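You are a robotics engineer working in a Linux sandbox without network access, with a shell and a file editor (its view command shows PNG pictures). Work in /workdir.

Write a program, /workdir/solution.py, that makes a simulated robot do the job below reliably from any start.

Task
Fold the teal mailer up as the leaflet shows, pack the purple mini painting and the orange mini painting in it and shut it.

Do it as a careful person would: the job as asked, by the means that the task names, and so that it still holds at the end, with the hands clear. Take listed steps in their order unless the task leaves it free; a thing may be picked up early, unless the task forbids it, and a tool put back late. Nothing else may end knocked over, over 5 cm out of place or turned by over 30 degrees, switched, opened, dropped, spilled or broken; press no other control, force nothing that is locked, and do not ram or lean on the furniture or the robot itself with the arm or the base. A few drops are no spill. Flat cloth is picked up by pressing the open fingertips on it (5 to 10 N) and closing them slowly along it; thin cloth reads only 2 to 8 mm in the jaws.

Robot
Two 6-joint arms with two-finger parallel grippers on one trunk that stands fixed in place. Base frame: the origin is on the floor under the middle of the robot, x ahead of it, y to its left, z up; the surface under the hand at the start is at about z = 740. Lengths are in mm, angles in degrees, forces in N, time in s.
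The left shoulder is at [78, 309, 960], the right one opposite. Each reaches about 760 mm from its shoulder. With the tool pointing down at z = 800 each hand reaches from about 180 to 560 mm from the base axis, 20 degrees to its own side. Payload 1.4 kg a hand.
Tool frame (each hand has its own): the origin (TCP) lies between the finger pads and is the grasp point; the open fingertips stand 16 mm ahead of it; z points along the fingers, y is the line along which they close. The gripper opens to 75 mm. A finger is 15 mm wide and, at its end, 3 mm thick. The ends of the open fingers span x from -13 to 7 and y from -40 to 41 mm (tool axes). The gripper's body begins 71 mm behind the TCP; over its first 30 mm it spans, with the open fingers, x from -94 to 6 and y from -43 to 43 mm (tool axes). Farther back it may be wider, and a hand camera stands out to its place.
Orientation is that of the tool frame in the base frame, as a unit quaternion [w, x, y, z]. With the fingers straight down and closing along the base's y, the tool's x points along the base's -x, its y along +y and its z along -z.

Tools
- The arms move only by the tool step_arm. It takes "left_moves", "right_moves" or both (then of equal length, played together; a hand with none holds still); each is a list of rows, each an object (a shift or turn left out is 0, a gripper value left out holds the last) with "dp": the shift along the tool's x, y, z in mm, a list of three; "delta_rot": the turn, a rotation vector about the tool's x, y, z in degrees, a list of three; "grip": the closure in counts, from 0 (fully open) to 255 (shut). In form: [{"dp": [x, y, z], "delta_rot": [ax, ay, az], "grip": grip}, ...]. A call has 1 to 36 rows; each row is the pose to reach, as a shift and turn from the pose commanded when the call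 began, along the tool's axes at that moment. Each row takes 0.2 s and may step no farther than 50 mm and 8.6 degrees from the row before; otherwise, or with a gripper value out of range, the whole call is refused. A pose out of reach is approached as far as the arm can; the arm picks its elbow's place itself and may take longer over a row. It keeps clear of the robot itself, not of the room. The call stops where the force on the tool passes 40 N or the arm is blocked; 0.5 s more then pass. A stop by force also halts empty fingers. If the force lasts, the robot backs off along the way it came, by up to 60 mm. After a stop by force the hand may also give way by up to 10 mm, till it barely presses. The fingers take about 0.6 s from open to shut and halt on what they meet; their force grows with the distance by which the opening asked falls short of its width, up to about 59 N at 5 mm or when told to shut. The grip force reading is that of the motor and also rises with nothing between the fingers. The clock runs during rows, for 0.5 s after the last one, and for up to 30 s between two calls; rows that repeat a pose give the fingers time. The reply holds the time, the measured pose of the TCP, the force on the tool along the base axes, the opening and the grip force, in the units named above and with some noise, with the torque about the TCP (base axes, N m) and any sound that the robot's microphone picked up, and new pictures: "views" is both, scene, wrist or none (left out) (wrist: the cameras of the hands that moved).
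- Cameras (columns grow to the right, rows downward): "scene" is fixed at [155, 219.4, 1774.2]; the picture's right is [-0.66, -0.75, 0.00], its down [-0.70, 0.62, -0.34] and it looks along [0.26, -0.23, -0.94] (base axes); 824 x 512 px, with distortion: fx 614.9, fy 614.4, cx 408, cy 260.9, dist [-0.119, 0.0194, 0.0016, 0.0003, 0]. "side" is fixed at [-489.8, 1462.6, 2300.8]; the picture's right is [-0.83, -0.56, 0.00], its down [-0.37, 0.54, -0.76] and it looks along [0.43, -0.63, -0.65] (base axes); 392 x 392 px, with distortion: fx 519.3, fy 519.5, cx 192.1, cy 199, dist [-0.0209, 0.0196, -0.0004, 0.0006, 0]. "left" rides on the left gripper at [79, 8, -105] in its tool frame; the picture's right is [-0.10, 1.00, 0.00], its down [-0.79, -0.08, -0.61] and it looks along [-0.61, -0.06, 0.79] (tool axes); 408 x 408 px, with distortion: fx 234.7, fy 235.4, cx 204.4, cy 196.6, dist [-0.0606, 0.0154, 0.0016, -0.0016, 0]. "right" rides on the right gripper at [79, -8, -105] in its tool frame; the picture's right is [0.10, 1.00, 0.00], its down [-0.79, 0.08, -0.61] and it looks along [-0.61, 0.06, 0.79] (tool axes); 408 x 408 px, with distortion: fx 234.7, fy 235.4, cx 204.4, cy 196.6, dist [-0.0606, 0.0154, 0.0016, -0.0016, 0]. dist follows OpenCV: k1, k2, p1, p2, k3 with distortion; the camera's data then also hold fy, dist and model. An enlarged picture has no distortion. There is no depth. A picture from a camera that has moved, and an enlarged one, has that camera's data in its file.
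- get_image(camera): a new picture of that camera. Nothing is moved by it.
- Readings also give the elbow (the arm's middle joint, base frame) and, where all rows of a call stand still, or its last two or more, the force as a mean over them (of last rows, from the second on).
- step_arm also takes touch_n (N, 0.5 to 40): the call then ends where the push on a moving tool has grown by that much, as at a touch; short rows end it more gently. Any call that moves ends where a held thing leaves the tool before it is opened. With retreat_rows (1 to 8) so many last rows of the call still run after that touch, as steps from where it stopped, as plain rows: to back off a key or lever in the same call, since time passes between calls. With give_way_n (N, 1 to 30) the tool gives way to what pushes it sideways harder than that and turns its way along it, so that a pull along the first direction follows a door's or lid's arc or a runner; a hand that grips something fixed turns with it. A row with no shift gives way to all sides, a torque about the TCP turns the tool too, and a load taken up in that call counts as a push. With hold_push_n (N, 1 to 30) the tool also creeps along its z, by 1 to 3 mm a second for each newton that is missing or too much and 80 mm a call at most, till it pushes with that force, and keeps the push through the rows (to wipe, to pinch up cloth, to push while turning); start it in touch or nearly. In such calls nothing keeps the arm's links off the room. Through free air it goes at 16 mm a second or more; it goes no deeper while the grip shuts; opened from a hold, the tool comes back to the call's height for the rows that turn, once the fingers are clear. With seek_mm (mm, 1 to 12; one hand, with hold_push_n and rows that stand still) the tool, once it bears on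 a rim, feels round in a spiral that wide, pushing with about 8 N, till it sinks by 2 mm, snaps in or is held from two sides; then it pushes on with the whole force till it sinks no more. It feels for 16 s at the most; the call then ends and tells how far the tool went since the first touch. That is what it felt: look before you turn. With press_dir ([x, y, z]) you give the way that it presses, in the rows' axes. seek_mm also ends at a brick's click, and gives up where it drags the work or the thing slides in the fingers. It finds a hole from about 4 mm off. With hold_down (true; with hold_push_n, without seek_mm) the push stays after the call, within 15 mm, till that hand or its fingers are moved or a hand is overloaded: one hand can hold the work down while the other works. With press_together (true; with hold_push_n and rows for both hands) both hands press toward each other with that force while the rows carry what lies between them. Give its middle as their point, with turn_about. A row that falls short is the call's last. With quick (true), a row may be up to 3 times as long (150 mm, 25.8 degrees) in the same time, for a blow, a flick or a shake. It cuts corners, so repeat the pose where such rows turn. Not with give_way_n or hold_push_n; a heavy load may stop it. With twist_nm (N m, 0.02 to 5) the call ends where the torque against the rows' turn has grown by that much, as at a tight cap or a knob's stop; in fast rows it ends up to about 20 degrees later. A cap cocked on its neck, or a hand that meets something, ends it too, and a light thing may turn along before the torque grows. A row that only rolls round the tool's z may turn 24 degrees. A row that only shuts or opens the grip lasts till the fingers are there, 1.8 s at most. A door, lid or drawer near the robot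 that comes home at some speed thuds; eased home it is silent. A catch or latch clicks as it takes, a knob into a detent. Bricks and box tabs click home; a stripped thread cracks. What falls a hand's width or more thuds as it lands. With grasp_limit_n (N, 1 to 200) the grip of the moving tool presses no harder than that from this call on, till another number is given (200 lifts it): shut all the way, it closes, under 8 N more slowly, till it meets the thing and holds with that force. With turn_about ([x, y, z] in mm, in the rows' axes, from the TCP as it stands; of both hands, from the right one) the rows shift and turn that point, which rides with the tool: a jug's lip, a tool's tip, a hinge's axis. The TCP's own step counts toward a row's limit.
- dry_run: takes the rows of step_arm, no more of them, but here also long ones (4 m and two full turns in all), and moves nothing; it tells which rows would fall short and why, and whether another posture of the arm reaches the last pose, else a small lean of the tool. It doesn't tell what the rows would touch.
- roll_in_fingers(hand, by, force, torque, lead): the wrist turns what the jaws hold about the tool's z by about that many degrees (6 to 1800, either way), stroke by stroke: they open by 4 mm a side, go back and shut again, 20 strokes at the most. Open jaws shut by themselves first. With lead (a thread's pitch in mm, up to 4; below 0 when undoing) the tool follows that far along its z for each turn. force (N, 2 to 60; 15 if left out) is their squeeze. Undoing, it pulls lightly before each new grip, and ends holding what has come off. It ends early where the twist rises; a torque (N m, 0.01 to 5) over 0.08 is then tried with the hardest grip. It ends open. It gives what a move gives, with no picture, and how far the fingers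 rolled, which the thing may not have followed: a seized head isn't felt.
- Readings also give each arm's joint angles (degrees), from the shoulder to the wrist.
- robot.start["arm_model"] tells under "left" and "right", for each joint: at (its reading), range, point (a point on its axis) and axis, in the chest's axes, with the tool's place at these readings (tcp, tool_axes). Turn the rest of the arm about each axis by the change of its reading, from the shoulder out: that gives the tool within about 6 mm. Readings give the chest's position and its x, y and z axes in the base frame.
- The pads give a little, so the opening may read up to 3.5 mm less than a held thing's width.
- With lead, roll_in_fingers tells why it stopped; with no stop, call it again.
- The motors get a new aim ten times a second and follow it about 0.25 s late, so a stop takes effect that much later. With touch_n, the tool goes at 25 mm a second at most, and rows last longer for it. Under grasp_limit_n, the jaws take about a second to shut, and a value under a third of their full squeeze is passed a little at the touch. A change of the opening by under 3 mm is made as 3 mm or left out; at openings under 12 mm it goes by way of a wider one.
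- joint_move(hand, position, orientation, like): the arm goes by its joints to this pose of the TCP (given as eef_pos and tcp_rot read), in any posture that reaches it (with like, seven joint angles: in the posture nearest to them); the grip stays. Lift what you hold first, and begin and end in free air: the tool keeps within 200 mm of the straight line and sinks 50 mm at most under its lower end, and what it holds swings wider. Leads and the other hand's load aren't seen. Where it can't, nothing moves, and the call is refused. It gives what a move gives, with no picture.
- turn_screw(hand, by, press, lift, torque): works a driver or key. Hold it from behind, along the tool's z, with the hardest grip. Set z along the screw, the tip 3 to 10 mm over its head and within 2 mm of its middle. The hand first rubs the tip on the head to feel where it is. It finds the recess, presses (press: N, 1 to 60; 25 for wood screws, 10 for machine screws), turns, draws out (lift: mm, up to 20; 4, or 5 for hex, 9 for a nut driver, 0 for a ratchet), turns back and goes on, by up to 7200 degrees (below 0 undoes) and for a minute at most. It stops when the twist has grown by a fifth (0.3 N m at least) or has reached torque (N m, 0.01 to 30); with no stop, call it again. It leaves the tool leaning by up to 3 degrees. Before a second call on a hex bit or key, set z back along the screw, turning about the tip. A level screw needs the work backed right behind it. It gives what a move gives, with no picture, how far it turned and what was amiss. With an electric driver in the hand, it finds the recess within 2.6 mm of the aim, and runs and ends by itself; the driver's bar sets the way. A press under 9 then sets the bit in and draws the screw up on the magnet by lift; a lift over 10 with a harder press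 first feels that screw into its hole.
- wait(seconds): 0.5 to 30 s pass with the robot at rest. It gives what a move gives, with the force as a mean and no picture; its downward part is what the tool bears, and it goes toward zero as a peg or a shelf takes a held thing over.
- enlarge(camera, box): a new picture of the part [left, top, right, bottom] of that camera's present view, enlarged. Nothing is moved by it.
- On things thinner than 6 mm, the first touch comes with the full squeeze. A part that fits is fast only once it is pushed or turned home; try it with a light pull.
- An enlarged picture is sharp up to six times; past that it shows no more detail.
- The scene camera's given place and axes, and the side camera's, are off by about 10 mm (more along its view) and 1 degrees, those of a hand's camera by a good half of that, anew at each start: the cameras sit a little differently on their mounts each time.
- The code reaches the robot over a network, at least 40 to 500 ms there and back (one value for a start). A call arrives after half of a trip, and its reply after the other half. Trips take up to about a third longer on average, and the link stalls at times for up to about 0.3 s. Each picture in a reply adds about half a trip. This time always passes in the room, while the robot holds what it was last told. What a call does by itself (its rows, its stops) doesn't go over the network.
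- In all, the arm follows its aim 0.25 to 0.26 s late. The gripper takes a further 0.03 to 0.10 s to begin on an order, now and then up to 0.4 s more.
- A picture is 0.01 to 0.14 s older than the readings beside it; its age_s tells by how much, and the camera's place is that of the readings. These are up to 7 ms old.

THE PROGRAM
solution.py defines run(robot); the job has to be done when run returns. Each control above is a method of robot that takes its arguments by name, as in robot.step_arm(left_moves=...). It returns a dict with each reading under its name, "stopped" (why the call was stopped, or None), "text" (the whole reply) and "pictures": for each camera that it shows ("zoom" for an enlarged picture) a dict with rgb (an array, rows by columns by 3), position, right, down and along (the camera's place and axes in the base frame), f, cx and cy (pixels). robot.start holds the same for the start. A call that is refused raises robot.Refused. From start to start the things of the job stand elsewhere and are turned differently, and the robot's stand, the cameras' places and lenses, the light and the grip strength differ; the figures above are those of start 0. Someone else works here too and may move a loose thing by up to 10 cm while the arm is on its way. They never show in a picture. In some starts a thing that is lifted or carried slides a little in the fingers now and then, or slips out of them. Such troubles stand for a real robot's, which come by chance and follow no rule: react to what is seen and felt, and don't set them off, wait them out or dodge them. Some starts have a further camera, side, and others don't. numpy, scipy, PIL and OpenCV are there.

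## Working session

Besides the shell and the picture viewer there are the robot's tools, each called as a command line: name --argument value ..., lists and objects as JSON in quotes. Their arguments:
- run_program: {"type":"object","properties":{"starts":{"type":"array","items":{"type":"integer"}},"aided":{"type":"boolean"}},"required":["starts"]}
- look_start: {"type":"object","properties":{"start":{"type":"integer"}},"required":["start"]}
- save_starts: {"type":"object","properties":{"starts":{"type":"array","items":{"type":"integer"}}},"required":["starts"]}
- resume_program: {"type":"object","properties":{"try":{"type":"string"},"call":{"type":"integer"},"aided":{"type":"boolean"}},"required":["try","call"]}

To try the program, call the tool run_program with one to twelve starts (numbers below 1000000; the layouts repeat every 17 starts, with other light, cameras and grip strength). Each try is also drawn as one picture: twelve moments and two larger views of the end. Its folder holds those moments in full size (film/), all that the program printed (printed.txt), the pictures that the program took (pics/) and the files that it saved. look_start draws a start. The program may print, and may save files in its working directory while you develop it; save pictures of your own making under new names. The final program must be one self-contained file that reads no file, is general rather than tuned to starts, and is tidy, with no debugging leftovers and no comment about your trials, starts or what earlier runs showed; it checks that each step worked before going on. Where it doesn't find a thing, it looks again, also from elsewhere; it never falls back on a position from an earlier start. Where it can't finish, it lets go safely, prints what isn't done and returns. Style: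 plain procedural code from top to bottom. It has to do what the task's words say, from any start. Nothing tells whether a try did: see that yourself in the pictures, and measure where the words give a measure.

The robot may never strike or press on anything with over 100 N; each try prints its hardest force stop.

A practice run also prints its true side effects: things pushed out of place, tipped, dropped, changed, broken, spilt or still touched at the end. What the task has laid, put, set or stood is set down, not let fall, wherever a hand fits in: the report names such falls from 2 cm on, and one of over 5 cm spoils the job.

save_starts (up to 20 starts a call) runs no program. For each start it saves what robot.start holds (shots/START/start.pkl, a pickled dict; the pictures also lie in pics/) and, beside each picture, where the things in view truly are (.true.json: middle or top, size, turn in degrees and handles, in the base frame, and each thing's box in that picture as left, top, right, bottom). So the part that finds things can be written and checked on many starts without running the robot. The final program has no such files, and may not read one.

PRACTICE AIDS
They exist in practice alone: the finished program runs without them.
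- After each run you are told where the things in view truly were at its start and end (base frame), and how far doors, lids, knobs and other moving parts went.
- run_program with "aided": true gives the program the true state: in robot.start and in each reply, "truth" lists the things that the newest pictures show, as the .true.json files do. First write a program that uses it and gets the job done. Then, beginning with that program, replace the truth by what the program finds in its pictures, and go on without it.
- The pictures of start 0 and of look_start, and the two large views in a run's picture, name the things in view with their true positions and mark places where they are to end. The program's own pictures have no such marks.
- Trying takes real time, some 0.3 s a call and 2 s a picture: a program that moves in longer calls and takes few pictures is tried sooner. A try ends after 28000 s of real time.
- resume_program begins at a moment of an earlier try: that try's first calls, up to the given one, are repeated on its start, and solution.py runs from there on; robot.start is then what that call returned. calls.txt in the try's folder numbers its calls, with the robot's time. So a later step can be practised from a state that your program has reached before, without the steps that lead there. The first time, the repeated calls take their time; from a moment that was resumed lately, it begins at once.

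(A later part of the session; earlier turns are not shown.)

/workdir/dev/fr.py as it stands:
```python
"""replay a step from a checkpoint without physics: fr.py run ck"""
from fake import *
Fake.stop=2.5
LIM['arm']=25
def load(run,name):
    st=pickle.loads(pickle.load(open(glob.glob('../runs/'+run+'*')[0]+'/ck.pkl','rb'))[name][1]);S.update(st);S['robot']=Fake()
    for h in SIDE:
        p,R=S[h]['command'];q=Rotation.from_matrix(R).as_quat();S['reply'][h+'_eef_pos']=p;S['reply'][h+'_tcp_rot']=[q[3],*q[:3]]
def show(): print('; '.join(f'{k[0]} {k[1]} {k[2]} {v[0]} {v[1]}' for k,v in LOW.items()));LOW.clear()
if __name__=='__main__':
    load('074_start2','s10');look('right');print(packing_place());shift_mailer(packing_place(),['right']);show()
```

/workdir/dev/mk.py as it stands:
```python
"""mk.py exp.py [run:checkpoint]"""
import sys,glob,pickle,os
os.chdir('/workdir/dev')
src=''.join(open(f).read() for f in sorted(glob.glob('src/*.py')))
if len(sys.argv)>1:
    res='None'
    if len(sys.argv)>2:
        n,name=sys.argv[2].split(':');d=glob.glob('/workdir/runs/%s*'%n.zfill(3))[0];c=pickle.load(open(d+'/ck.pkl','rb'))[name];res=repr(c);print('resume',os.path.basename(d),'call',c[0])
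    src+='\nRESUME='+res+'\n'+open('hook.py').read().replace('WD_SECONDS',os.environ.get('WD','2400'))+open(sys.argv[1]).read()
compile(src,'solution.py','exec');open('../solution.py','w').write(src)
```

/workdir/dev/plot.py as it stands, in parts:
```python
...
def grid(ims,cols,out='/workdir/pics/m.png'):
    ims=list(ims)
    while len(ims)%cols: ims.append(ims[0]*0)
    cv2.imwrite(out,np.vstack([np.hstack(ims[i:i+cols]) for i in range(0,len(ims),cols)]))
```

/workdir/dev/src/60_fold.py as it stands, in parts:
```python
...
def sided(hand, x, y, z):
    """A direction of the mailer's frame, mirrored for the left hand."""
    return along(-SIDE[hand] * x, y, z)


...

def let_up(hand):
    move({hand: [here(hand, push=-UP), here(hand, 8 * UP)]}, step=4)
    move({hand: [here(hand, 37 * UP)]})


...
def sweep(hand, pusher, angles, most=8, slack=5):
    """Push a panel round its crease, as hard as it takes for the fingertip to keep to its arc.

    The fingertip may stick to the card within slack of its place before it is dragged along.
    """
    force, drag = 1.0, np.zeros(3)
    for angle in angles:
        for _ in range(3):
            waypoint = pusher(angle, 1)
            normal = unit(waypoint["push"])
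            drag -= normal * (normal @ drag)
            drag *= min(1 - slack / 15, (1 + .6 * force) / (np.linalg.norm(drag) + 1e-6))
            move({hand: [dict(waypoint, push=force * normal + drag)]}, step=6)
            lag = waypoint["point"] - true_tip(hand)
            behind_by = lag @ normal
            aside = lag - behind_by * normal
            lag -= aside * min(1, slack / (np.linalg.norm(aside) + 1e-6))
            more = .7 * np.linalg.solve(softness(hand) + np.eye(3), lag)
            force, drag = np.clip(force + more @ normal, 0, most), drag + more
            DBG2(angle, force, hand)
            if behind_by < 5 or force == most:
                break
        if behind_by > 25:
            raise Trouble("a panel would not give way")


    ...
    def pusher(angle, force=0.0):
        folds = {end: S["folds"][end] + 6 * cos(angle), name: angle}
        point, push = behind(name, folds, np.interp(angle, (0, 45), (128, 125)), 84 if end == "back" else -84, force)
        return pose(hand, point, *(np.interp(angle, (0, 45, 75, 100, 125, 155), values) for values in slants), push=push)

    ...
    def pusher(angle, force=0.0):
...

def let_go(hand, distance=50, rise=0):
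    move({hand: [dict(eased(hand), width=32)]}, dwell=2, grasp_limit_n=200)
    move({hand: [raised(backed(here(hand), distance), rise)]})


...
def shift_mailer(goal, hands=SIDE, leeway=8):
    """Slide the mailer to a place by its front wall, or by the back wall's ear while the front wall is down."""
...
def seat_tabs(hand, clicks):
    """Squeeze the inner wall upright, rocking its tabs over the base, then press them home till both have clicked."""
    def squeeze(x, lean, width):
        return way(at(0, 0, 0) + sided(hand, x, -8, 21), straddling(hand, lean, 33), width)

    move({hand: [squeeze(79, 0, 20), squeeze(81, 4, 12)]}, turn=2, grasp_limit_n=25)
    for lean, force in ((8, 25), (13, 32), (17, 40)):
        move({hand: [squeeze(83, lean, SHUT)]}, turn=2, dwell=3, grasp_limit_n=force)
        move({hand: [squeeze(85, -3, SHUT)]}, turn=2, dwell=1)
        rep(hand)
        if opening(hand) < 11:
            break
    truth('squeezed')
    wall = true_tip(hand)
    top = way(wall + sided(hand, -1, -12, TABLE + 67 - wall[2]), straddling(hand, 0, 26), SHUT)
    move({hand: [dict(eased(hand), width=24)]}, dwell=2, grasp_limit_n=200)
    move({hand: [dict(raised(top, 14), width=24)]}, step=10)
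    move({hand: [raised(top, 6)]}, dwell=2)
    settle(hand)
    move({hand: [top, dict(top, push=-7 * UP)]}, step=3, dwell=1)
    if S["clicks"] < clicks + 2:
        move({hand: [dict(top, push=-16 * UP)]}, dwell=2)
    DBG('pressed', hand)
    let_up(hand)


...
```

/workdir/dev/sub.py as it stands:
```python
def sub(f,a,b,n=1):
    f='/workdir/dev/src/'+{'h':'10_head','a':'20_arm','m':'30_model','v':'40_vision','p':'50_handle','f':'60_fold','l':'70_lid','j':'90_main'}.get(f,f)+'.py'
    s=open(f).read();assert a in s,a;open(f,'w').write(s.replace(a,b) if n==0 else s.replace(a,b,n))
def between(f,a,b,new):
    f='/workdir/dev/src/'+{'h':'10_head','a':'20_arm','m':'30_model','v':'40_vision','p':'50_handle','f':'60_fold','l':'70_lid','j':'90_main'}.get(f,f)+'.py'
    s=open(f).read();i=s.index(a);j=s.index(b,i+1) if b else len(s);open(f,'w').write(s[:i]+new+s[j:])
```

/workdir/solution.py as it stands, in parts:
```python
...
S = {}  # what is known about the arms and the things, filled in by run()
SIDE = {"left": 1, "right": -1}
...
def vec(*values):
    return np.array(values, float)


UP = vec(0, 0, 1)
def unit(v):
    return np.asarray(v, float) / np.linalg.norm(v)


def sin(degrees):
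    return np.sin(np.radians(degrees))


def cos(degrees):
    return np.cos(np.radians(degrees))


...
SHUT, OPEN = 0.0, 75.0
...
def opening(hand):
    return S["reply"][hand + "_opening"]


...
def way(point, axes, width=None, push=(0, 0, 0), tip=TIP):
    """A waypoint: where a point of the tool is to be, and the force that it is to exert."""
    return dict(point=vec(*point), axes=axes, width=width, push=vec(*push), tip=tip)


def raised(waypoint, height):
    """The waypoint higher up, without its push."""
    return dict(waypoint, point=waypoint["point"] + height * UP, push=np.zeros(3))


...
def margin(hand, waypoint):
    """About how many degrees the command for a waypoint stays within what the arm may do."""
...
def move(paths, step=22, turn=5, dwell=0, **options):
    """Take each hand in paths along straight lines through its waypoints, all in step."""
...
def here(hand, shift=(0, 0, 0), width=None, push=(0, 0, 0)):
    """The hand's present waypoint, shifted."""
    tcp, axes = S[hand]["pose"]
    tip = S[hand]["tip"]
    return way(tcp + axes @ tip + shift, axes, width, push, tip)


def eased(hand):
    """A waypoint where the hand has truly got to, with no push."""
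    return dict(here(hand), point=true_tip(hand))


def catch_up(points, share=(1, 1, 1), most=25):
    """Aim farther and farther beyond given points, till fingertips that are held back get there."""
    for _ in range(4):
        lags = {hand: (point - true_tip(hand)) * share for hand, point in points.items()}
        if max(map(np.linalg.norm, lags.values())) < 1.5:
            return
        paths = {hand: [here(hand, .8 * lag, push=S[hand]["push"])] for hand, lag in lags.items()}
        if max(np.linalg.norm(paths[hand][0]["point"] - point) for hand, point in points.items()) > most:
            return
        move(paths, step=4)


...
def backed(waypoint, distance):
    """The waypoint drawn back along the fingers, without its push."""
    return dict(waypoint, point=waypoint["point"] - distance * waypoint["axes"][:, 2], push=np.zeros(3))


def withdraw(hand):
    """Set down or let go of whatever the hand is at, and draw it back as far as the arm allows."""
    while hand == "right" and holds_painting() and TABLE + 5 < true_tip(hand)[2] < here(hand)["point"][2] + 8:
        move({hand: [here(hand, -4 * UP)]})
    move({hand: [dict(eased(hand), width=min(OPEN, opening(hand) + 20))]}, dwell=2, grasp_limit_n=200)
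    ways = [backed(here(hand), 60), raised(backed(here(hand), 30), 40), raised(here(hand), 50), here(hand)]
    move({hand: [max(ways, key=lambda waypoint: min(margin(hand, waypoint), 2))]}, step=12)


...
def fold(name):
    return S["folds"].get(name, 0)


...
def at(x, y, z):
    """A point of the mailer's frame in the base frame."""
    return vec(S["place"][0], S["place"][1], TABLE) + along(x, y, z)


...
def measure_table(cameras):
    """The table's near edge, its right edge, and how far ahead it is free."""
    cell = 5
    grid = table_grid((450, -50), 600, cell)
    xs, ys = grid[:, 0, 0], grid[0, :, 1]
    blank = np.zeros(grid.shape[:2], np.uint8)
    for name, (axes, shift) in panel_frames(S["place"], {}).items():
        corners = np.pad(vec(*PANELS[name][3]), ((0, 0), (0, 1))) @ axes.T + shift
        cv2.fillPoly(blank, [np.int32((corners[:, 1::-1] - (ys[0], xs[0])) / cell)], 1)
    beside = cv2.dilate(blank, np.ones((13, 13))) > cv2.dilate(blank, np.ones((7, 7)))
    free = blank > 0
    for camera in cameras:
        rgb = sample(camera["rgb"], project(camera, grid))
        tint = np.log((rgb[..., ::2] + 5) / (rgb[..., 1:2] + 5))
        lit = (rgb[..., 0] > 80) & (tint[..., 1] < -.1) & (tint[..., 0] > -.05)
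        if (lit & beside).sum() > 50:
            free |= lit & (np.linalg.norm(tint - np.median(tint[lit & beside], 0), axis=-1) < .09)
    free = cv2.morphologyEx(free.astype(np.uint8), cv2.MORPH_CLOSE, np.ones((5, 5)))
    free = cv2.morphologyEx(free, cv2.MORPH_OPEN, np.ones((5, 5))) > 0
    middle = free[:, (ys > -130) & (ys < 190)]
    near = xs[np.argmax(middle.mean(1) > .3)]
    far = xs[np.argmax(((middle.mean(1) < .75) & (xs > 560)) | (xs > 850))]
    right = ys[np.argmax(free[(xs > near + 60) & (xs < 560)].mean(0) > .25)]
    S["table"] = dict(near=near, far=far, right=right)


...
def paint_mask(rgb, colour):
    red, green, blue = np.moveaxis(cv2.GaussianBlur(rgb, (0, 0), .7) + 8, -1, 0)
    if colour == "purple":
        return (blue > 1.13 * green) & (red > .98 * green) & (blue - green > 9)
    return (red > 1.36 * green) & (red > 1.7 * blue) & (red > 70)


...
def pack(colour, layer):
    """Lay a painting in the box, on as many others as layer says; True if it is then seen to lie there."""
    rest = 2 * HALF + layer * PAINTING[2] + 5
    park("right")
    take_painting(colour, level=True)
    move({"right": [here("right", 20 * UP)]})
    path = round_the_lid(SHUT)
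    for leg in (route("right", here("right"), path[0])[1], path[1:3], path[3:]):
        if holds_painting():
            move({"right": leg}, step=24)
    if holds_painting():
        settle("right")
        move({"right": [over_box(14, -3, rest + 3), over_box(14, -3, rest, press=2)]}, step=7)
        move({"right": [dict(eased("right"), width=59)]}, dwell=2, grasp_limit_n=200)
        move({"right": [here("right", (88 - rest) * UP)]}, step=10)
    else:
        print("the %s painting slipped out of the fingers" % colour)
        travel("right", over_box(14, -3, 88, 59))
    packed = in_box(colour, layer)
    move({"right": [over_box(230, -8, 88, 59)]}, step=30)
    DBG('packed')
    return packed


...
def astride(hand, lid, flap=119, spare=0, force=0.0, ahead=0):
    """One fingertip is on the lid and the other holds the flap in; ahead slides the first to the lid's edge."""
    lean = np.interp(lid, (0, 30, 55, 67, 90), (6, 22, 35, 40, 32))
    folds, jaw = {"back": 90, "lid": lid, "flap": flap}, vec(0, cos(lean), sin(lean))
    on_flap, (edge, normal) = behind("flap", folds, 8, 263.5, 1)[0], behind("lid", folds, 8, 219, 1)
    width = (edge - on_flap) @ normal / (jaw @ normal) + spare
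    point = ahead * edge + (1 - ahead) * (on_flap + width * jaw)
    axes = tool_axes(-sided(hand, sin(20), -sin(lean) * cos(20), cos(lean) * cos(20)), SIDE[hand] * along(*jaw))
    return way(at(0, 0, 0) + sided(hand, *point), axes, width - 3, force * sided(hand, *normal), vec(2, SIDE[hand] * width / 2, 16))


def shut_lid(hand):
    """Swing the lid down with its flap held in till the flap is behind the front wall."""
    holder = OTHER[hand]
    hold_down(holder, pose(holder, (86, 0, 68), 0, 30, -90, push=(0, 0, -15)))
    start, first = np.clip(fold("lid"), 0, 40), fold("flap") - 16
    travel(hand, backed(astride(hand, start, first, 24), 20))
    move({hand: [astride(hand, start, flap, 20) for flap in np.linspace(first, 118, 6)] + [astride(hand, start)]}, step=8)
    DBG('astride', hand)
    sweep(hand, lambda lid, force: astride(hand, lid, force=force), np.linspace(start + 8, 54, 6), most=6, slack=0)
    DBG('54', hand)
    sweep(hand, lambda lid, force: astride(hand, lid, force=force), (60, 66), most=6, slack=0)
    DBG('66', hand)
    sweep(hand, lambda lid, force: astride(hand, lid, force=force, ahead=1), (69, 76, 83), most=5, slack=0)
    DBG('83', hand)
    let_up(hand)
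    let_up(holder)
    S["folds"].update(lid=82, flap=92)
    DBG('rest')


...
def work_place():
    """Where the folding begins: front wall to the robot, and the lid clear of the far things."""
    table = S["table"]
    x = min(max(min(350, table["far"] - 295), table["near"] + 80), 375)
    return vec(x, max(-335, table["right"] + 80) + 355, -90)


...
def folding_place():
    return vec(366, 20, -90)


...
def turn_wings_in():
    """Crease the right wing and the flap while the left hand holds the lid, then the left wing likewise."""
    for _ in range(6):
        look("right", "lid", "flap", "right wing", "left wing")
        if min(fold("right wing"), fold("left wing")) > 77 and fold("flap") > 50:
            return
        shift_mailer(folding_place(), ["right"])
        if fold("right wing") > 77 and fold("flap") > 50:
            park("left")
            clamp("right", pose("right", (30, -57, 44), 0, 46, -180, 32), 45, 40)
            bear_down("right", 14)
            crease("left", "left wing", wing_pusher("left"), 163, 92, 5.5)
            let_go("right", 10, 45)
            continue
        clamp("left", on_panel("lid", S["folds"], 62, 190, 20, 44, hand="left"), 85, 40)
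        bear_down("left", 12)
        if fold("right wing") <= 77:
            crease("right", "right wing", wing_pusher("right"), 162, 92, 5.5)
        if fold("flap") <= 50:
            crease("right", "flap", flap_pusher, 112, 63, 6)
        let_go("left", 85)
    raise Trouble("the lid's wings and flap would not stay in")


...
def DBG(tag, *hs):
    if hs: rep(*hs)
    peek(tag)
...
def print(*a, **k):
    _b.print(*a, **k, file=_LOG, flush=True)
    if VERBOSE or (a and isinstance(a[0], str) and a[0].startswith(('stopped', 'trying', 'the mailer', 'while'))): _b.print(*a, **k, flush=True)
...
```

View /tmp/m.png

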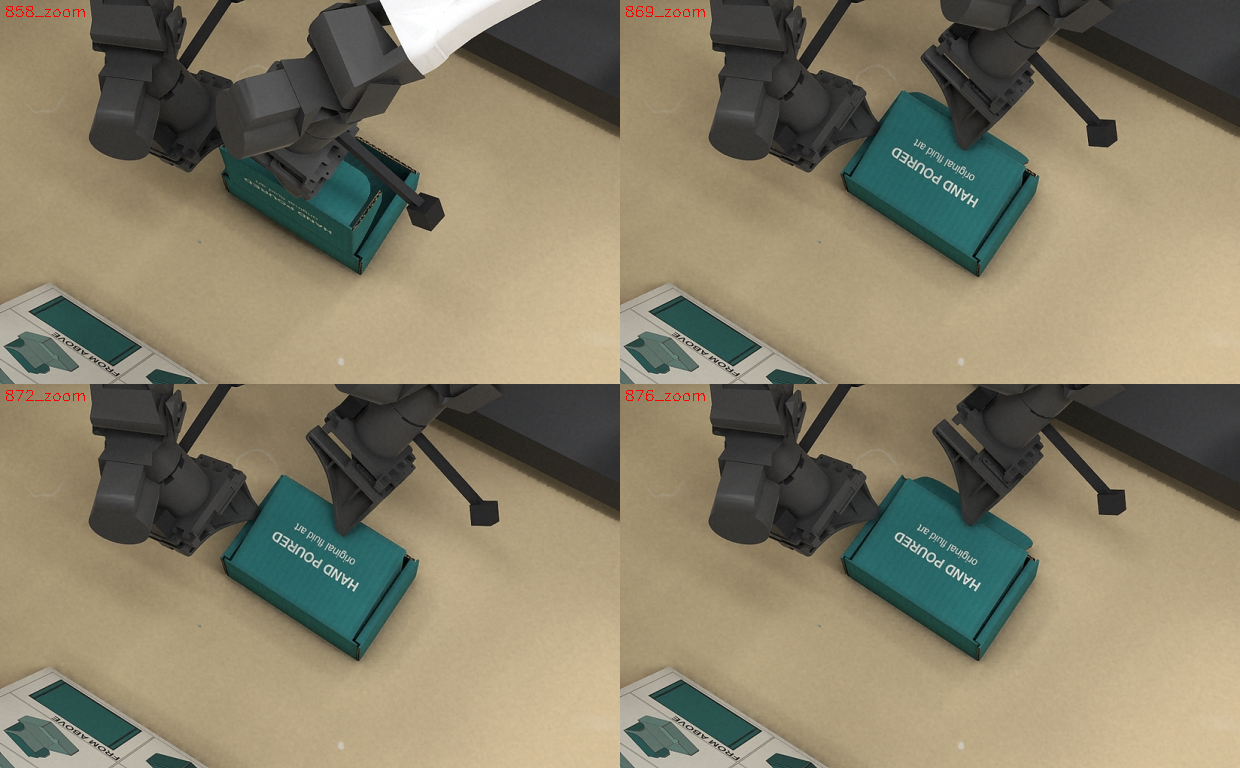

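```bash
cd /workdir/runs; for d in 084_start{19,21,25,44} 078_start{17,33}; do sed -n '/astride/,/rest/p' $d/log.txt | grep -o "\[[0-9]*:F[^]]*\]\|T[0-9]* [0-9]\+ \| L=[0-9]*\|TF=[0-9]*" | tr -d '\n' | sed 's/T[0-9]* [0-9]* //g' | cut -c1-520; echo; done; cd 084_start24; ls pics | sed -n '50,66p' | grep png | tr '\n' ' '
```

```text
TF=106[8:F0.7 e1,-0,8][17:F0.8 e1,3,7][26:F1.3 e2,5,8][26:F1.7 e2,4,7][26:F1.8 e2,2,6][36:F2.0 e2,1,3][45:F2.1 e2,0,3][54:F1.7 e2,-3,-4] L=55TF=117[60:F0.8 e2,-2,-1][66:F0.8 e2,-0,-0] L=64TF=119[69:F1.4 e1,6,5][69:F1.8 e1,6,5][69:F2.2 e1,4,4][76:F1.2 e-0,-3,-7][83:F0.6 e-1,-1,-4] L=83TF=96 L=84TF=96

TF=105[8:F0.3 e1,-4,6][17:F0.3 e1,1,7][26:F0.6 e1,3,9][26:F0.8 e2,3,9][26:F1.0 e1,2,9][36:F1.2 e2,0,7][45:F1.4 e2,-1,5][54:F1.3 e2,-5,-0] L=54TF=111[60:F0.7 e2,-6,-2][66:F0.6 e2,-6,-2] L=68TF=109[69:F1.4 e-0,0,3][76:F1.4 e-1,-1,-1][83:F1.4 e-1,1,0] L=81TF=98 L=81TF=98

TF=109[8:F0.8 e0,-0,5][17:F0.9 e1,2,6][26:F1.3 e1,4,7][26:F1.6 e1,3,6][26:F1.8 e1,2,5][36:F2.0 e1,1,5][45:F2.1 e1,-1,3][54:F1.4 e1,-5,-6] L=60TF=108[60:F0.6 e1,-4,-3][66:F0.3 e1,-3,-3] L=69TF=108[69:F1.2 e-1,2,1][76:F1.2 e-2,2,1][83:F0.9 e-1,2,-1] L=83TF=96 L=83TF=96

TF=111[8:F0.5 e0,-4,4][17:F0.4 e0,1,6][26:F0.8 e1,5,8][26:F1.1 e1,3,7][26:F1.3 e1,3,7][36:F1.5 e1,1,6][45:F1.7 e1,-1,4][54:F1.4 e1,-4,-2] L=56TF=115[60:F0.8 e1,-5,-2][66:F0.6 e0,-4,-3] L=68TF=115[69:F1.2 e-1,2,2][76:F0.9 e-1,-1,-3][83:F0.9 e-0,1,0] L=82TF=97 L=82TF=97

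TF=109[8:F0.6 e0,-3,5][17:F0.6 e0,2,7][26:F1.0 e1,5,9][26:F1.3 e1,3,7][26:F1.4 e1,1,6][36:F1.5 e1,1,6][45:F1.8 e1,-1,5][54:F1.4 e2,-4,-3] L=54TF=115[60:F0.8 e2,-3,-1][66:F0.8 e1,-3,-1] L=66TF=114[69:F1.5 e1,5,5][69:F1.9 e1,4,5][69:F2.4 e1,4,5][76:F1.9 e-1,-4,-5][83:F1.6 e-2,-2,-3] L=84TF=96 L=84TF=96

TF=114[8:F0.5 e2,-2,8][17:F0.4 e4,0,6][26:F0.9 e4,5,9][26:F1.2 e4,4,8][26:F1.5 e4,3,7][36:F1.8 e5,2,6][36:F2.0 e5,1,5][45:F2.1 e5,-0,3][54:F1.5 e5,-5,-4] L=58TF=115[60:F0.8 e5,-3,-0][66:F0.8 e4,-3,1] L=66TF=115[69:F1.4 e2,5,5][69:F1.8 e1,4,4][69:F2.2 e1,2,3][76:F1.3 e-2,-4,-7][83:F1.3 e-3,-1,-2] L=84TF=95 L=84TF=96

051_right.png 055_left.png 056_right.png 057_scene.png 058_right.png 059_scene.png 060_right.png 061_right.png 062_scene.png 
```

View /workdir/runs/084_start24/pics/000_scene.png

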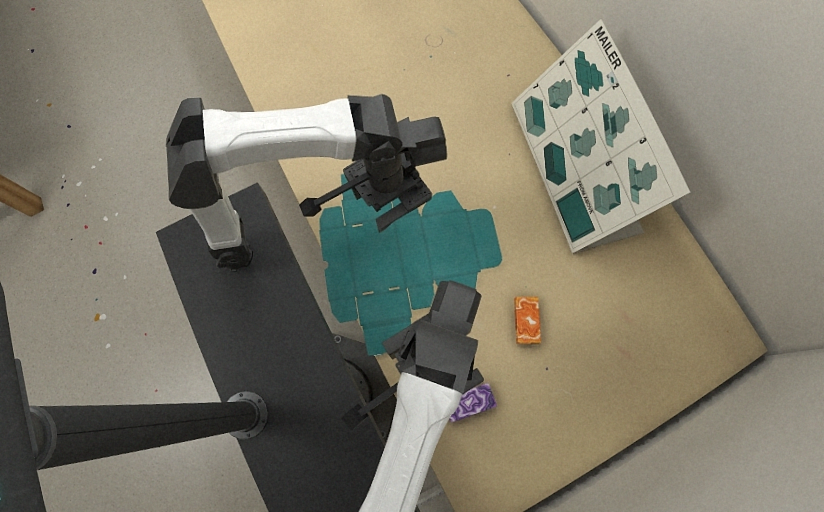

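```bash
cd /workdir/dev; rm -f ../solution.py; python3 - <<'EOF'
from sub import *
sub('v','''            free |= lit & (np.linalg.norm(tint - np.median(tint[lit & beside], 0), axis=-1) < .09)
''','''            free |= lit & (np.linalg.norm(tint - np.median(tint[lit & beside], 0), axis=-1) < .09)
        free |= (paint_mask(rgb, "purple") | paint_mask(rgb, "orange")) & (grid[..., 0] > 450)
''')
sub('j','x = min(max(min(350, table["far"] - 295), table["near"] + 80), 375)','x = np.clip(max(min(350, table["far"] - 295), table["near"] + 80), 292, 375)')
sub('f','''def let_go(hand, distance=50, rise=0):
    move({hand: [dict(eased(hand), width=32)]}, dwell=2, grasp_limit_n=200)
''','''def open_up(hand, width):
    """Stop pushing, so that the hand stays where it is, and then open the jaws."""
    move({hand: [eased(hand)]})
    move({hand: [here(hand, width=width)]}, dwell=2, grasp_limit_n=200)


def let_go(hand, distance=50, rise=0):
    open_up(hand, 32)
''')
sub('f','''    move({hand: [dict(eased(hand), width=24)]}, dwell=2, grasp_limit_n=200)
''','''    open_up(hand, 24)
''')
sub('a','''    move({hand: [dict(eased(hand), width=min(OPEN, opening(hand) + 20))]}, dwell=2, grasp_limit_n=200)
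''','''    open_up(hand, min(OPEN, opening(hand) + 20))
''')
sub('l','''        move({"right": [dict(eased("right"), width=59)]}, dwell=2, grasp_limit_n=200)
''','''        open_up("right", 59)
''')
# move open_up to the arm section
import re
s=open('src/60_fold.py').read();i=s.index('def open_up');j=s.index('def let_go');fn=s[i:j];open('src/60_fold.py','w').write(s[:i]+s[j:])
sub('a','def catch_up(',fn+'def catch_up(')
sub('f','''            waypoint = pusher(angle, 1)
            normal = unit(waypoint["push"])
''','''            waypoint = pusher(angle, 0)
            normal = unit(pusher(angle, 1)["push"] - waypoint["push"])
''')
sub('f','dict(waypoint, push=force * normal + drag)','dict(waypoint, push=waypoint["push"] + force * normal + drag)')
sub('l','''    return way(at(0, 0, 0) + sided(hand, *point), axes, width - 3, force * sided(hand, *normal), vec(2, SIDE[hand] * width / 2, 16))
''','''    push = force * normal + (1 - ahead) * np.interp(flap, (70, 119), (0, FLAPF)) * vec(0, sin(lid), -cos(lid))
    return way(at(0, 0, 0) + sided(hand, *point), axes, width - 3, sided(hand, *push), vec(2, SIDE[hand] * width / 2, 16))
''')
sub('l','''    DBG('astride', hand)
''','''    catch_up({hand: astride(hand, start)["point"]}, (0, 0, 1), 10) if CATCH else 0
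    DBG('astride', hand)
''')
sub('l','''    let_up(hand)
    let_up(holder)
''','''    let_up(hand, 90)
    let_up(holder)
''')
sub('f','''def let_up(hand):
    move({hand: [here(hand, push=-UP), here(hand, 8 * UP)]}, step=4)
    move({hand: [here(hand, 37 * UP)]})''','''def let_up(hand, height=45):
    move({hand: [here(hand, push=-UP), here(hand, 8 * UP)]}, step=4)
    move({hand: [here(hand, (height - 8) * UP)]})''')
sub('j','''            shift_mailer(folding_place(), ["right"])
            shut_lid("left")''','''            if fold("lid") < 15:
                shift_mailer(folding_place(), ["right"])
            shut_lid("left")''')
EOF
cat > t2.py <<'EOF'
from fr import *
import clr;clr.FLAPF=2.2;clr.CATCH=0
load('084_start37','s13')
for y in (-10,50):
 for x in (345,355,365,375,385,395):
  o=[]
  for yaw in (-100,-90,-80):
    S['place']=vec(x,y,yaw)
    ws=[astride('left',l,force=f) for l,f in((0,0),(26,2),(45,2),(66,1))]+[astride('left',83,force=1.5,ahead=1),raised(astride('left',83,ahead=1),90),backed(astride('left',0,50,24),20),backed(astride('left',40,50,24),20)]
    o.append([round(margin('left',w)) for w in ws])
  print(x,y,*o)
EOF
python3 t2.py; cat > x1.py <<'EOF'
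FLAPF=0;CATCH=0
_sl=shut_lid
def shut_lid(h):
    global FLAPF
    try:_sl(h)
    finally: FLAPF=2.2
EOF
python3 mk.py x1.py 084_start37:s13
```

```text
345 -10 [35, 39, 25, 13, 0, 21, 21, 39] [38, 38, 25, 14, 1, 19, 25, 37] [41, 36, 24, 16, 3, 18, 28, 36]
355 -10 [34, 42, 28, 16, 3, 23, 19, 41] [37, 40, 28, 17, 4, 21, 23, 39] [40, 39, 27, 19, 6, 20, 27, 38]
365 -10 [33, 45, 30, 19, 6, 26, 17, 44] [36, 43, 31, 20, 7, 23, 22, 41] [39, 42, 30, 22, 9, 22, 26, 40]
375 -10 [31, 48, 33, 22, 9, 28, 15, 46] [35, 46, 34, 23, 10, 26, 20, 44] [38, 45, 33, 25, 12, 25, 24, 42]
385 -10 [30, 51, 35, 25, 12, 31, 13, 49] [34, 49, 37, 26, 13, 28, 18, 46] [37, 48, 37, 28, 15, 27, 23, 45]
395 -10 [28, 54, 38, 28, 15, 34, 8, 51] [32, 52, 39, 29, 16, 31, 16, 49] [35, 51, 40, 32, 19, 30, 21, 47]
345 50 [37, 40, 26, 14, 1, 22, 24, 40] [41, 38, 26, 14, 2, 20, 27, 38] [43, 37, 25, 16, 4, 19, 30, 36]
355 50 [36, 43, 29, 16, 4, 24, 22, 42] [40, 41, 29, 17, 5, 22, 26, 40] [42, 40, 28, 20, 7, 21, 29, 38]
365 50 [35, 46, 31, 19, 6, 26, 21, 44] [39, 44, 32, 20, 7, 24, 25, 42] [42, 43, 31, 23, 10, 23, 28, 41]
375 50 [34, 49, 33, 22, 9, 29, 20, 47] [38, 47, 35, 23, 10, 27, 24, 45] [41, 46, 34, 26, 13, 25, 27, 43]
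385 50 [33, 52, 36, 25, 12, 32, 18, 49] [37, 50, 37, 27, 14, 29, 23, 47] [40, 49, 37, 29, 16, 28, 26, 45]
395 50 [31, 52, 39, 29, 16, 35, 16, 52] [35, 53, 40, 30, 17, 32, 21, 50] [39, 52, 40, 32, 19, 31, 25, 48]
resume 084_start37 call 775
```

resume_program --try "084_start37" --call 775 --aided true

```text
start 37: the program ran to its end; ended at 1393 s after 59 calls; force stops 0; side effects: none; picture: runs/085_start37/film.png
truly, at the start (base frame, mm): teal mailer middle [306.0, 156.0, 741.0], turned -166.0 degrees; purple mini painting middle [208.0, -163.0, 749.0], turned -17.0 degrees; teal mailer inside top [307.0, 152.0, 743.0], turned -166.0 degrees; orange mini painting middle [463.0, -170.0, 749.0], turned 67.0 degrees; teal mailer back wall middle [328.0, 70.0, 741.0], turned to -0.0 degrees (shut 90.0, open 0.0); teal mailer front wall middle [284.0, 240.0, 741.0], turned to 0.0 degrees (shut 90.0, open 0.0); teal mailer left outer wall middle [422.0, 185.0, 741.0], turned to -0.0 degrees (shut 90.0, open 0.0); teal mailer right outer wall middle [190.0, 126.0, 741.0], turned to -0.0 degrees (shut 90.0, open 0.0); teal mailer left back ear middle [434.0, 99.0, 741.0], turned to 0.0 degrees (shut 90.0, open 0.0); teal mailer right back ear middle [221.0, 44.0, 741.0], turned to 0.0 degrees (shut 90.0, open 0.0); teal mailer lid middle [349.0, -13.0, 741.0], turned to -0.0 degrees (shut 90.0, open 0.0); teal mailer left front ear middle [391.0, 267.0, 741.0], turned to -0.0 degrees (shut 90.0, open 0.0); teal mailer right front ear middle [178.0, 212.0, 741.0], turned to -0.0 degrees (shut 90.0, open 0.0); teal mailer left wall top middle [456.0, 194.0, 741.0], turned to 0.0 degrees (shut 90.0, open 0.0); teal mailer right lid wing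 middle [252.0, -39.0, 741.0], turned to 0.0 degrees (shut 90.0, open 0.0); teal mailer right wall top middle [156.0, 117.0, 741.0], turned to -0.0 degrees (shut 90.0, open 0.0)
truly, at the end (base frame, mm): teal mailer middle [373.0, 13.0, 741.0], turned -93.0 degrees; purple mini painting middle [375.0, -6.0, 752.0], turned 89.0 degrees; teal mailer inside top [377.0, 13.0, 743.0], turned -93.0 degrees; orange mini painting middle [371.0, -5.0, 770.0], turned 90.0 degrees; teal mailer right wall top middle [369.0, -72.0, 805.0], turned to 84.1 degrees (shut 90.0, open 0.0); teal mailer right front ear middle [337.0, -70.0, 772.0], turned to 89.5 degrees (shut 90.0, open 0.0); teal mailer right outer wall middle [368.0, -75.0, 773.0], turned to 89.6 degrees (shut 90.0, open 0.0); teal mailer left wall top middle [377.0, 98.0, 805.0], turned to 80.7 degrees (shut 90.0, open 0.0); teal mailer right inner wall middle [369.0, -68.0, 774.0], turned to 95.2 degrees (shut 90.0, open 0.0); teal mailer right lid wing middle [370.0, -62.0, 779.0], turned to 93.5 degrees (shut 90.0, open 0.0); teal mailer right back ear middle [399.0, -73.0, 771.0], turned to 89.5 degrees (shut 90.0, open 0.0); teal mailer left front ear middle [346.0, 100.0, 772.0], turned to 89.5 degrees (shut 90.0, open 0.0); teal mailer left outer wall middle [378.0, 102.0, 773.0], turned to 89.6 degrees (shut 90.0, open 0.0); teal mailer left inner wall middle [377.0, 94.0, 775.0], turned to 98.5 degrees (shut 90.0, open 0.0); teal mailer left lid wing middle [378.0, 90.0, 779.0], turned to 90.2 degrees (shut 90.0, open 0.0); teal mailer left back ear middle [408.0, 97.0, 771.0], turned to 89.5 degrees (shut 90.0, open 0.0)
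truly, parts that move: teal mailer back wall turns from 90 (shut) to 0 (open) degrees: -0 at the start, -0.2 to 131.4 on the way, 91 at the end; teal mailer front wall turns from 90 (shut) to 0 (open) degrees: 0 at the start, 0 to 138.3 on the way, 89.4 at the end; teal mailer left outer wall turns from 90 (shut) to 0 (open) degrees: -0 at the start, -0.1 to 90.5 on the way, 89.6 at the end; teal mailer right outer wall turns from 90 (shut) to 0 (open) degrees: -0 at the start, -2.4 to 91.3 on the way, 89.6 at the end; teal mailer left back ear turns from 90 (shut) to 0 (open) degrees: 0 at the start, -5.3 to 155.4 on the way, 89.5 at the end; teal mailer right back ear turns from 90 (shut) to 0 (open) degrees: 0 at the start, -5.3 to 146.7 on the way, 89.5 at the end; teal mailer lid turns from 90 (shut) to 0 (open) degrees: -0 at the start, -5.4 to 91.5 on the way, 91.4 at the end; teal mailer left front ear turns from 90 (shut) to 0 (open) degrees: -0 at the start, -7 to 164.2 on the way, 89.5 at the end
the mailer is folded, packed and shut
```

```bash
cd /workdir/runs; d=$(ls -d 08*_start37 | tail -1); cat $d/log.txt | sed 's/LBE=.*LLW/LLW/; s/LOW.* L=/L=/; s/RBE.*RLW/RLW/; s/ROW.*TF/TF/' | cut -c1-300 | head -50
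```

```text
  see [350.2   9.2 -87.8] {'lid': -2}
  T1302 seen box [358.0, -1.0, 741.0] -90.0 0 BW=89 FW=90 LFE=90 LIW=99 LLW=90 LWTp=81 RLW=94 TF=65
  see [361.9  23.5 -90.3] {}
  T1319 seen box [373.0, 13.0, 741.0] -93.0 0 BW=90 FW=89 LFE=90 LIW=99 LLW=90 LOW=90 LWTp=81 RLW=94 TF=64
   t1337 l [-10.   65.8 173.1] e[-2.   4.3  8.1] o35.4/1.3
  T1337 astride box [373.0, 13.0, 741.0] -93.0 0 BW=89 FW=89 LLW=90 LOW=90 LWTp=81 RLW=94 TF=105
[8:F0.7 e-2,-1,8][17:F0.8 e-2,3,8][17:F1.0 e-2,3,6][26:F1.3 e-2,3,7][26:F1.5 e-2,2,7][26:F1.7 e-2,2,6][36:F1.8 e-2,-1,4][45:F1.7 e-2,-3,1][54:F1.3 e-1,-5,-4]   t1347 l [ -9.1 -12.7 113.1] e[-1.1 -4.9 -4.3] o36.0/1.7
  T1347 54 box [373.0, 13.0, 741.0] -93.0 0 BW=91 FW=89 LLW=90 L=58 RLW=94 TF=108
[60:F0.7 e-1,-5,-4][66:F0.5 e-2,-3,-3]   t1350 l [ -9.6 -15.7  98. ] e[-1.6 -3.2 -2.6] o37.7/2.5
  T1350 66 box [373.0, 13.0, 741.0] -93.0 0 BW=91 FW=89 LLW=90 L=69 RLW=94 TF=107
[69:F1.2 e-2,2,1][76:F1.6 e-2,2,2][83:F1.7 e-0,1,1]   t1354 l [ -8.4 -40.8  82.3] e[-0.4  1.   0.8] o55.1/0.4
  T1354 83 box [373.0, 13.0, 741.0] -93.0 0 BW=91 FW=89 LLW=90 L=82 RLW=94 TF=97
  T1361 rest box [373.0, 13.0, 741.0] -93.0 0 BW=91 FW=89 LLW=90 L=82 RLW=94 TF=97
  see [364.   23.8 -90.5] {'lid': 92}
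  T1372 seen box [373.0, 13.0, 741.0] -93.0 0 BW=91 FW=89 LLW=90 L=82 RLW=94 TF=97
   t1385 r [  3.3 -43.3  62.5] e[ 3.3  2.7 -5.5] o0.0/45.7
  T1385 pressed box [373.0, 13.0, 741.0] -93.0 0 BW=91 FW=89 LLW=90 L=92 RLW=94 TF=88
  T1389 rest box [373.0, 13.0, 741.0] -93.0 0 BW=91 FW=89 LLW=90 L=91 RLW=94 TF=88
== ck s14 833 t1389
===== shutting the lid real 1425 cpu 4 
the mailer is folded, packed and shut
```

```bash
cd /workdir/dev; sed -i 's/^FLAPF=0;/FLAPF=-2;/' x1.py; python3 mk.py x1.py 084_start37:s13
```

```text
resume 084_start37 call 775
```

resume_program --try "084_start37" --call 775 --aided true

```text
start 37: the program ran to its end; ended at 1396 s after 62 calls; force stops 0; side effects: none; picture: runs/086_start37/film.png
truly, at the start (base frame, mm): teal mailer middle [306.0, 156.0, 741.0], turned -166.0 degrees; purple mini painting middle [208.0, -163.0, 749.0], turned -17.0 degrees; teal mailer inside top [307.0, 152.0, 743.0], turned -166.0 degrees; orange mini painting middle [463.0, -170.0, 749.0], turned 67.0 degrees; teal mailer back wall middle [328.0, 70.0, 741.0], turned to -0.0 degrees (shut 90.0, open 0.0); teal mailer front wall middle [284.0, 240.0, 741.0], turned to 0.0 degrees (shut 90.0, open 0.0); teal mailer left outer wall middle [422.0, 185.0, 741.0], turned to -0.0 degrees (shut 90.0, open 0.0); teal mailer right outer wall middle [190.0, 126.0, 741.0], turned to -0.0 degrees (shut 90.0, open 0.0); teal mailer left back ear middle [434.0, 99.0, 741.0], turned to 0.0 degrees (shut 90.0, open 0.0); teal mailer right back ear middle [221.0, 44.0, 741.0], turned to 0.0 degrees (shut 90.0, open 0.0); teal mailer lid middle [349.0, -13.0, 741.0], turned to -0.0 degrees (shut 90.0, open 0.0); teal mailer left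 front ear middle [391.0, 267.0, 741.0], turned to -0.0 degrees (shut 90.0, open 0.0); teal mailer right front ear middle [178.0, 212.0, 741.0], turned to -0.0 degrees (shut 90.0, open 0.0); teal mailer left wall top middle [456.0, 194.0, 741.0], turned to 0.0 degrees (shut 90.0, open 0.0); teal mailer right lid wing middle [252.0, -39.0, 741.0], turned to 0.0 degrees (shut 90.0, open 0.0); teal mailer right wall top middle [156.0, 117.0, 741.0], turned to -0.0 degrees (shut 90.0, open 0.0)
truly, at the end (base frame, mm): teal mailer middle [373.0, 13.0, 741.0], turned -93.0 degrees; purple mini painting middle [373.0, -8.0, 752.0], turned 87.0 degrees; orange mini painting middle [372.0, -7.0, 770.0], turned 87.0 degrees; teal mailer right wall top middle [368.0, -72.0, 805.0], turned to 84.1 degrees (shut 90.0, open 0.0); teal mailer right outer wall middle [368.0, -76.0, 773.0], turned to 89.6 degrees (shut 90.0, open 0.0); teal mailer left wall top middle [377.0, 98.0, 805.0], turned to 80.7 degrees (shut 90.0, open 0.0); teal mailer right inner wall middle [368.0, -69.0, 774.0], turned to 95.2 degrees (shut 90.0, open 0.0); teal mailer right lid wing middle [370.0, -63.0, 779.0], turned to 93.5 degrees (shut 90.0, open 0.0); teal mailer right back ear middle [399.0, -74.0, 771.0], turned to 89.5 degrees (shut 90.0, open 0.0); teal mailer left outer wall middle [377.0, 101.0, 773.0], turned to 89.6 degrees (shut 90.0, open 0.0); teal mailer left inner wall middle [377.0, 94.0, 775.0], turned to 98.5 degrees (shut 90.0, open 0.0); teal mailer left lid wing middle [378.0, 89.0, 779.0], turned to 90.3 degrees (shut 90.0, open 0.0); teal mailer lid middle [373.0, 13.0, 802.0], turned to 91.4 degrees (shut 90.0, open 0.0); teal mailer front wall middle [316.0, 16.0, 773.0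], turned to 89.3 degrees (shut 90.0, open 0.0); teal mailer tuck flap middle [319.0, 16.0, 772.0], turned to 88.2 degrees (shut 90.0, open 0.0); teal mailer back wall middle [429.0, 10.0, 773.0], turned to 91.0 degrees (shut 90.0, open 0.0)
truly, parts that move: teal mailer back wall turns from 90 (shut) to 0 (open) degrees: -0 at the start, -0 to 91.2 on the way, 91 at the end; teal mailer front wall turns from 90 (shut) to 0 (open) degrees: 0 at the start, 0 to 90.4 on the way, 89.3 at the end; teal mailer left outer wall turns from 90 (shut) to 0 (open) degrees: -0 at the start, -0 to 89.6 on the way, 89.6 at the end; teal mailer right outer wall turns from 90 (shut) to 0 (open) degrees: -0 at the start, -0 to 90.3 on the way, 89.6 at the end; teal mailer left back ear turns from 90 (shut) to 0 (open) degrees: 0 at the start, 0 to 89.5 on the way, 89.5 at the end; teal mailer right back ear turns from 90 (shut) to 0 (open) degrees: 0 at the start, 0 to 89.9 on the way, 89.5 at the end; teal mailer lid turns from 90 (shut) to 0 (open) degrees: -0 at the start, -0.9 to 91.4 on the way, 91.4 at the end; teal mailer left front ear turns from 90 (shut) to 0 (open) degrees: -0 at the start, -0 to 89.5 on the way, 89.5 at the end
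the mailer is folded, packed and shut
```

```bash
cd /workdir/runs; d=$(ls -d 08*_start37 | tail -1); cat $d/log.txt | sed 's/LBE=.*LLW/LLW/; s/LOW.* L=/L=/; s/RBE.*RLW/RLW/; s/ROW.*TF/TF/' | cut -c1-300 | sed -n '5,50p'
```

```text
   t1340 l [ -9.7  67.1 177.8] e[-1.7  5.6 12.8] o35.0/0.3
  T1340 astride box [373.0, 13.0, 741.0] -93.0 0 BW=89 FW=89 LLW=90 LOW=90 LWTp=81 RLW=94 TF=99
[8:F0.8 e-2,2,11][17:F0.9 e-1,4,12][17:F1.0 e-1,3,11][17:F1.1 e-1,3,10][26:F1.3 e-1,2,10][26:F1.5 e-0,2,10][26:F1.6 e-0,1,9][36:F1.8 e-0,-0,8][45:F1.8 e-0,-3,3][54:F1.4 e1,-6,-3]   t1350 l [ -7.1 -13.4 114.2] e[ 0.9 -5.6 -3.2] o36.0/1.6
  T1350 54 box [373.0, 13.0, 741.0] -93.0 0 BW=91 FW=89 LLW=90 L=58 RLW=94 TF=107
[60:F0.8 e1,-5,-2][66:F0.6 e0,-5,-3]   t1354 l [ -7.6 -17.6  97.6] e[ 0.4 -5.1 -3.1] o37.7/2.0
  T1354 66 box [373.0, 13.0, 741.0] -93.0 0 BW=91 FW=90 LLW=90 L=70 RLW=94 TF=105
[69:F1.0 e-2,1,-1][76:F1.1 e-3,1,0][83:F1.1 e-3,1,0]   t1358 l [-10.6 -40.7  81.6] e[-2.6  1.   0.1] o54.7/0.3
  T1358 83 box [373.0, 13.0, 741.0] -93.0 0 BW=91 FW=90 LLW=90 L=82 RLW=94 TF=97
  T1364 rest box [373.0, 13.0, 741.0] -93.0 0 BW=91 FW=90 LLW=90 L=82 RLW=94 TF=97
  see [362.6  22.1 -90.5] {'lid': 92}
  T1375 seen box [373.0, 13.0, 741.0] -93.0 0 BW=91 FW=90 LLW=90 L=82 RLW=94 TF=97
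   t1388 r [  3.3 -43.6  62.3] e[ 3.3  2.4 -5.7] o0.0/45.7
  T1388 pressed box [373.0, 13.0, 741.0] -93.0 0 BW=91 FW=89 LLW=90 L=91 RLW=94 TF=88
  T1392 rest box [373.0, 13.0, 741.0] -93.0 0 BW=91 FW=89 LLW=90 L=91 RLW=94 TF=88
== ck s14 836 t1392
===== shutting the lid real 105 cpu 3 
the mailer is folded, packed and shut
```

```bash
cd /workdir/dev; sed -i 's/^FLAPF=-2;/FLAPF=-4.5;/' x1.py; python3 mk.py x1.py 084_start37:s13
```

```text
resume 084_start37 call 775
```

resume_program --try "084_start37" --call 775 --aided true

```text
start 37: the program ran to its end; ended at 1445 s after 97 calls; force stops 0; side effects: none; picture: runs/087_start37/film.png
truly, at the start (base frame, mm): teal mailer middle [306.0, 156.0, 741.0], turned -166.0 degrees; purple mini painting middle [208.0, -163.0, 749.0], turned -17.0 degrees; teal mailer inside top [307.0, 152.0, 743.0], turned -166.0 degrees; orange mini painting middle [463.0, -170.0, 749.0], turned 67.0 degrees; teal mailer back wall middle [328.0, 70.0, 741.0], turned to -0.0 degrees (shut 90.0, open 0.0); teal mailer front wall middle [284.0, 240.0, 741.0], turned to 0.0 degrees (shut 90.0, open 0.0); teal mailer left outer wall middle [422.0, 185.0, 741.0], turned to -0.0 degrees (shut 90.0, open 0.0); teal mailer right outer wall middle [190.0, 126.0, 741.0], turned to -0.0 degrees (shut 90.0, open 0.0); teal mailer left back ear middle [434.0, 99.0, 741.0], turned to 0.0 degrees (shut 90.0, open 0.0); teal mailer right back ear middle [221.0, 44.0, 741.0], turned to 0.0 degrees (shut 90.0, open 0.0); teal mailer lid middle [349.0, -13.0, 741.0], turned to -0.0 degrees (shut 90.0, open 0.0); teal mailer left front ear middle [391.0, 267.0, 741.0], turned to -0.0 degrees (shut 90.0, open 0.0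); teal mailer right front ear middle [178.0, 212.0, 741.0], turned to -0.0 degrees (shut 90.0, open 0.0); teal mailer left wall top middle [456.0, 194.0, 741.0], turned to 0.0 degrees (shut 90.0, open 0.0); teal mailer right lid wing middle [252.0, -39.0, 741.0], turned to 0.0 degrees (shut 90.0, open 0.0); teal mailer right wall top middle [156.0, 117.0, 741.0], turned to -0.0 degrees (shut 90.0, open 0.0)
truly, at the end (base frame, mm): teal mailer middle [374.0, 16.0, 741.0], turned -94.0 degrees; purple mini painting middle [373.0, -4.0, 752.0], turned 86.0 degrees; orange mini painting middle [371.0, -3.0, 770.0], turned 86.0 degrees; teal mailer right wall top middle [368.0, -69.0, 805.0], turned to 84.7 degrees (shut 90.0, open 0.0); teal mailer right outer wall middle [368.0, -73.0, 773.0], turned to 89.6 degrees (shut 90.0, open 0.0); teal mailer left wall top middle [380.0, 101.0, 805.0], turned to 80.7 degrees (shut 90.0, open 0.0); teal mailer right inner wall middle [368.0, -66.0, 774.0], turned to 94.6 degrees (shut 90.0, open 0.0); teal mailer right lid wing middle [370.0, -60.0, 779.0], turned to 93.5 degrees (shut 90.0, open 0.0); teal mailer right back ear middle [399.0, -72.0, 771.0], turned to 89.5 degrees (shut 90.0, open 0.0); teal mailer left outer wall middle [380.0, 104.0, 773.0], turned to 89.6 degrees (shut 90.0, open 0.0); teal mailer left inner wall middle [380.0, 97.0, 775.0], turned to 98.5 degrees (shut 90.0, open 0.0); teal mailer left lid wing middle [381.0, 92.0, 779.0], turned to 90.2 degrees (shut 90.0, open 0.0); teal mailer lid middle [375.0, 16.0, 802.0], turned to 91.5 degrees (shut 90.0, open 0.0); teal mailer front wall middle [317.0, 20.0, 773.0], turned to 89.5 degrees (shut 90.0, open 0.0); teal mailer tuck flap middle [320.0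, 19.0, 772.0], turned to 88.1 degrees (shut 90.0, open 0.0); teal mailer back wall middle [430.0, 11.0, 773.0], turned to 90.9 degrees (shut 90.0, open 0.0)
truly, parts that move: teal mailer back wall turns from 90 (shut) to 0 (open) degrees: -0 at the start, -0 to 91.2 on the way, 90.9 at the end; teal mailer front wall turns from 90 (shut) to 0 (open) degrees: 0 at the start, 0 to 91.2 on the way, 89.5 at the end; teal mailer left outer wall turns from 90 (shut) to 0 (open) degrees: -0 at the start, -0 to 89.6 on the way, 89.6 at the end; teal mailer right outer wall turns from 90 (shut) to 0 (open) degrees: -0 at the start, -0 to 90.4 on the way, 89.6 at the end; teal mailer left back ear turns from 90 (shut) to 0 (open) degrees: 0 at the start, 0 to 89.5 on the way, 89.5 at the end; teal mailer right back ear turns from 90 (shut) to 0 (open) degrees: 0 at the start, 0 to 90 on the way, 89.5 at the end; teal mailer lid turns from 90 (shut) to 0 (open) degrees: -0 at the start, -0.9 to 91.5 on the way, 91.5 at the end; teal mailer left front ear turns from 90 (shut) to 0 (open) degrees: -0 at the start, -0 to 89.5 on the way, 89.5 at the end
the mailer is folded, packed and shut
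```

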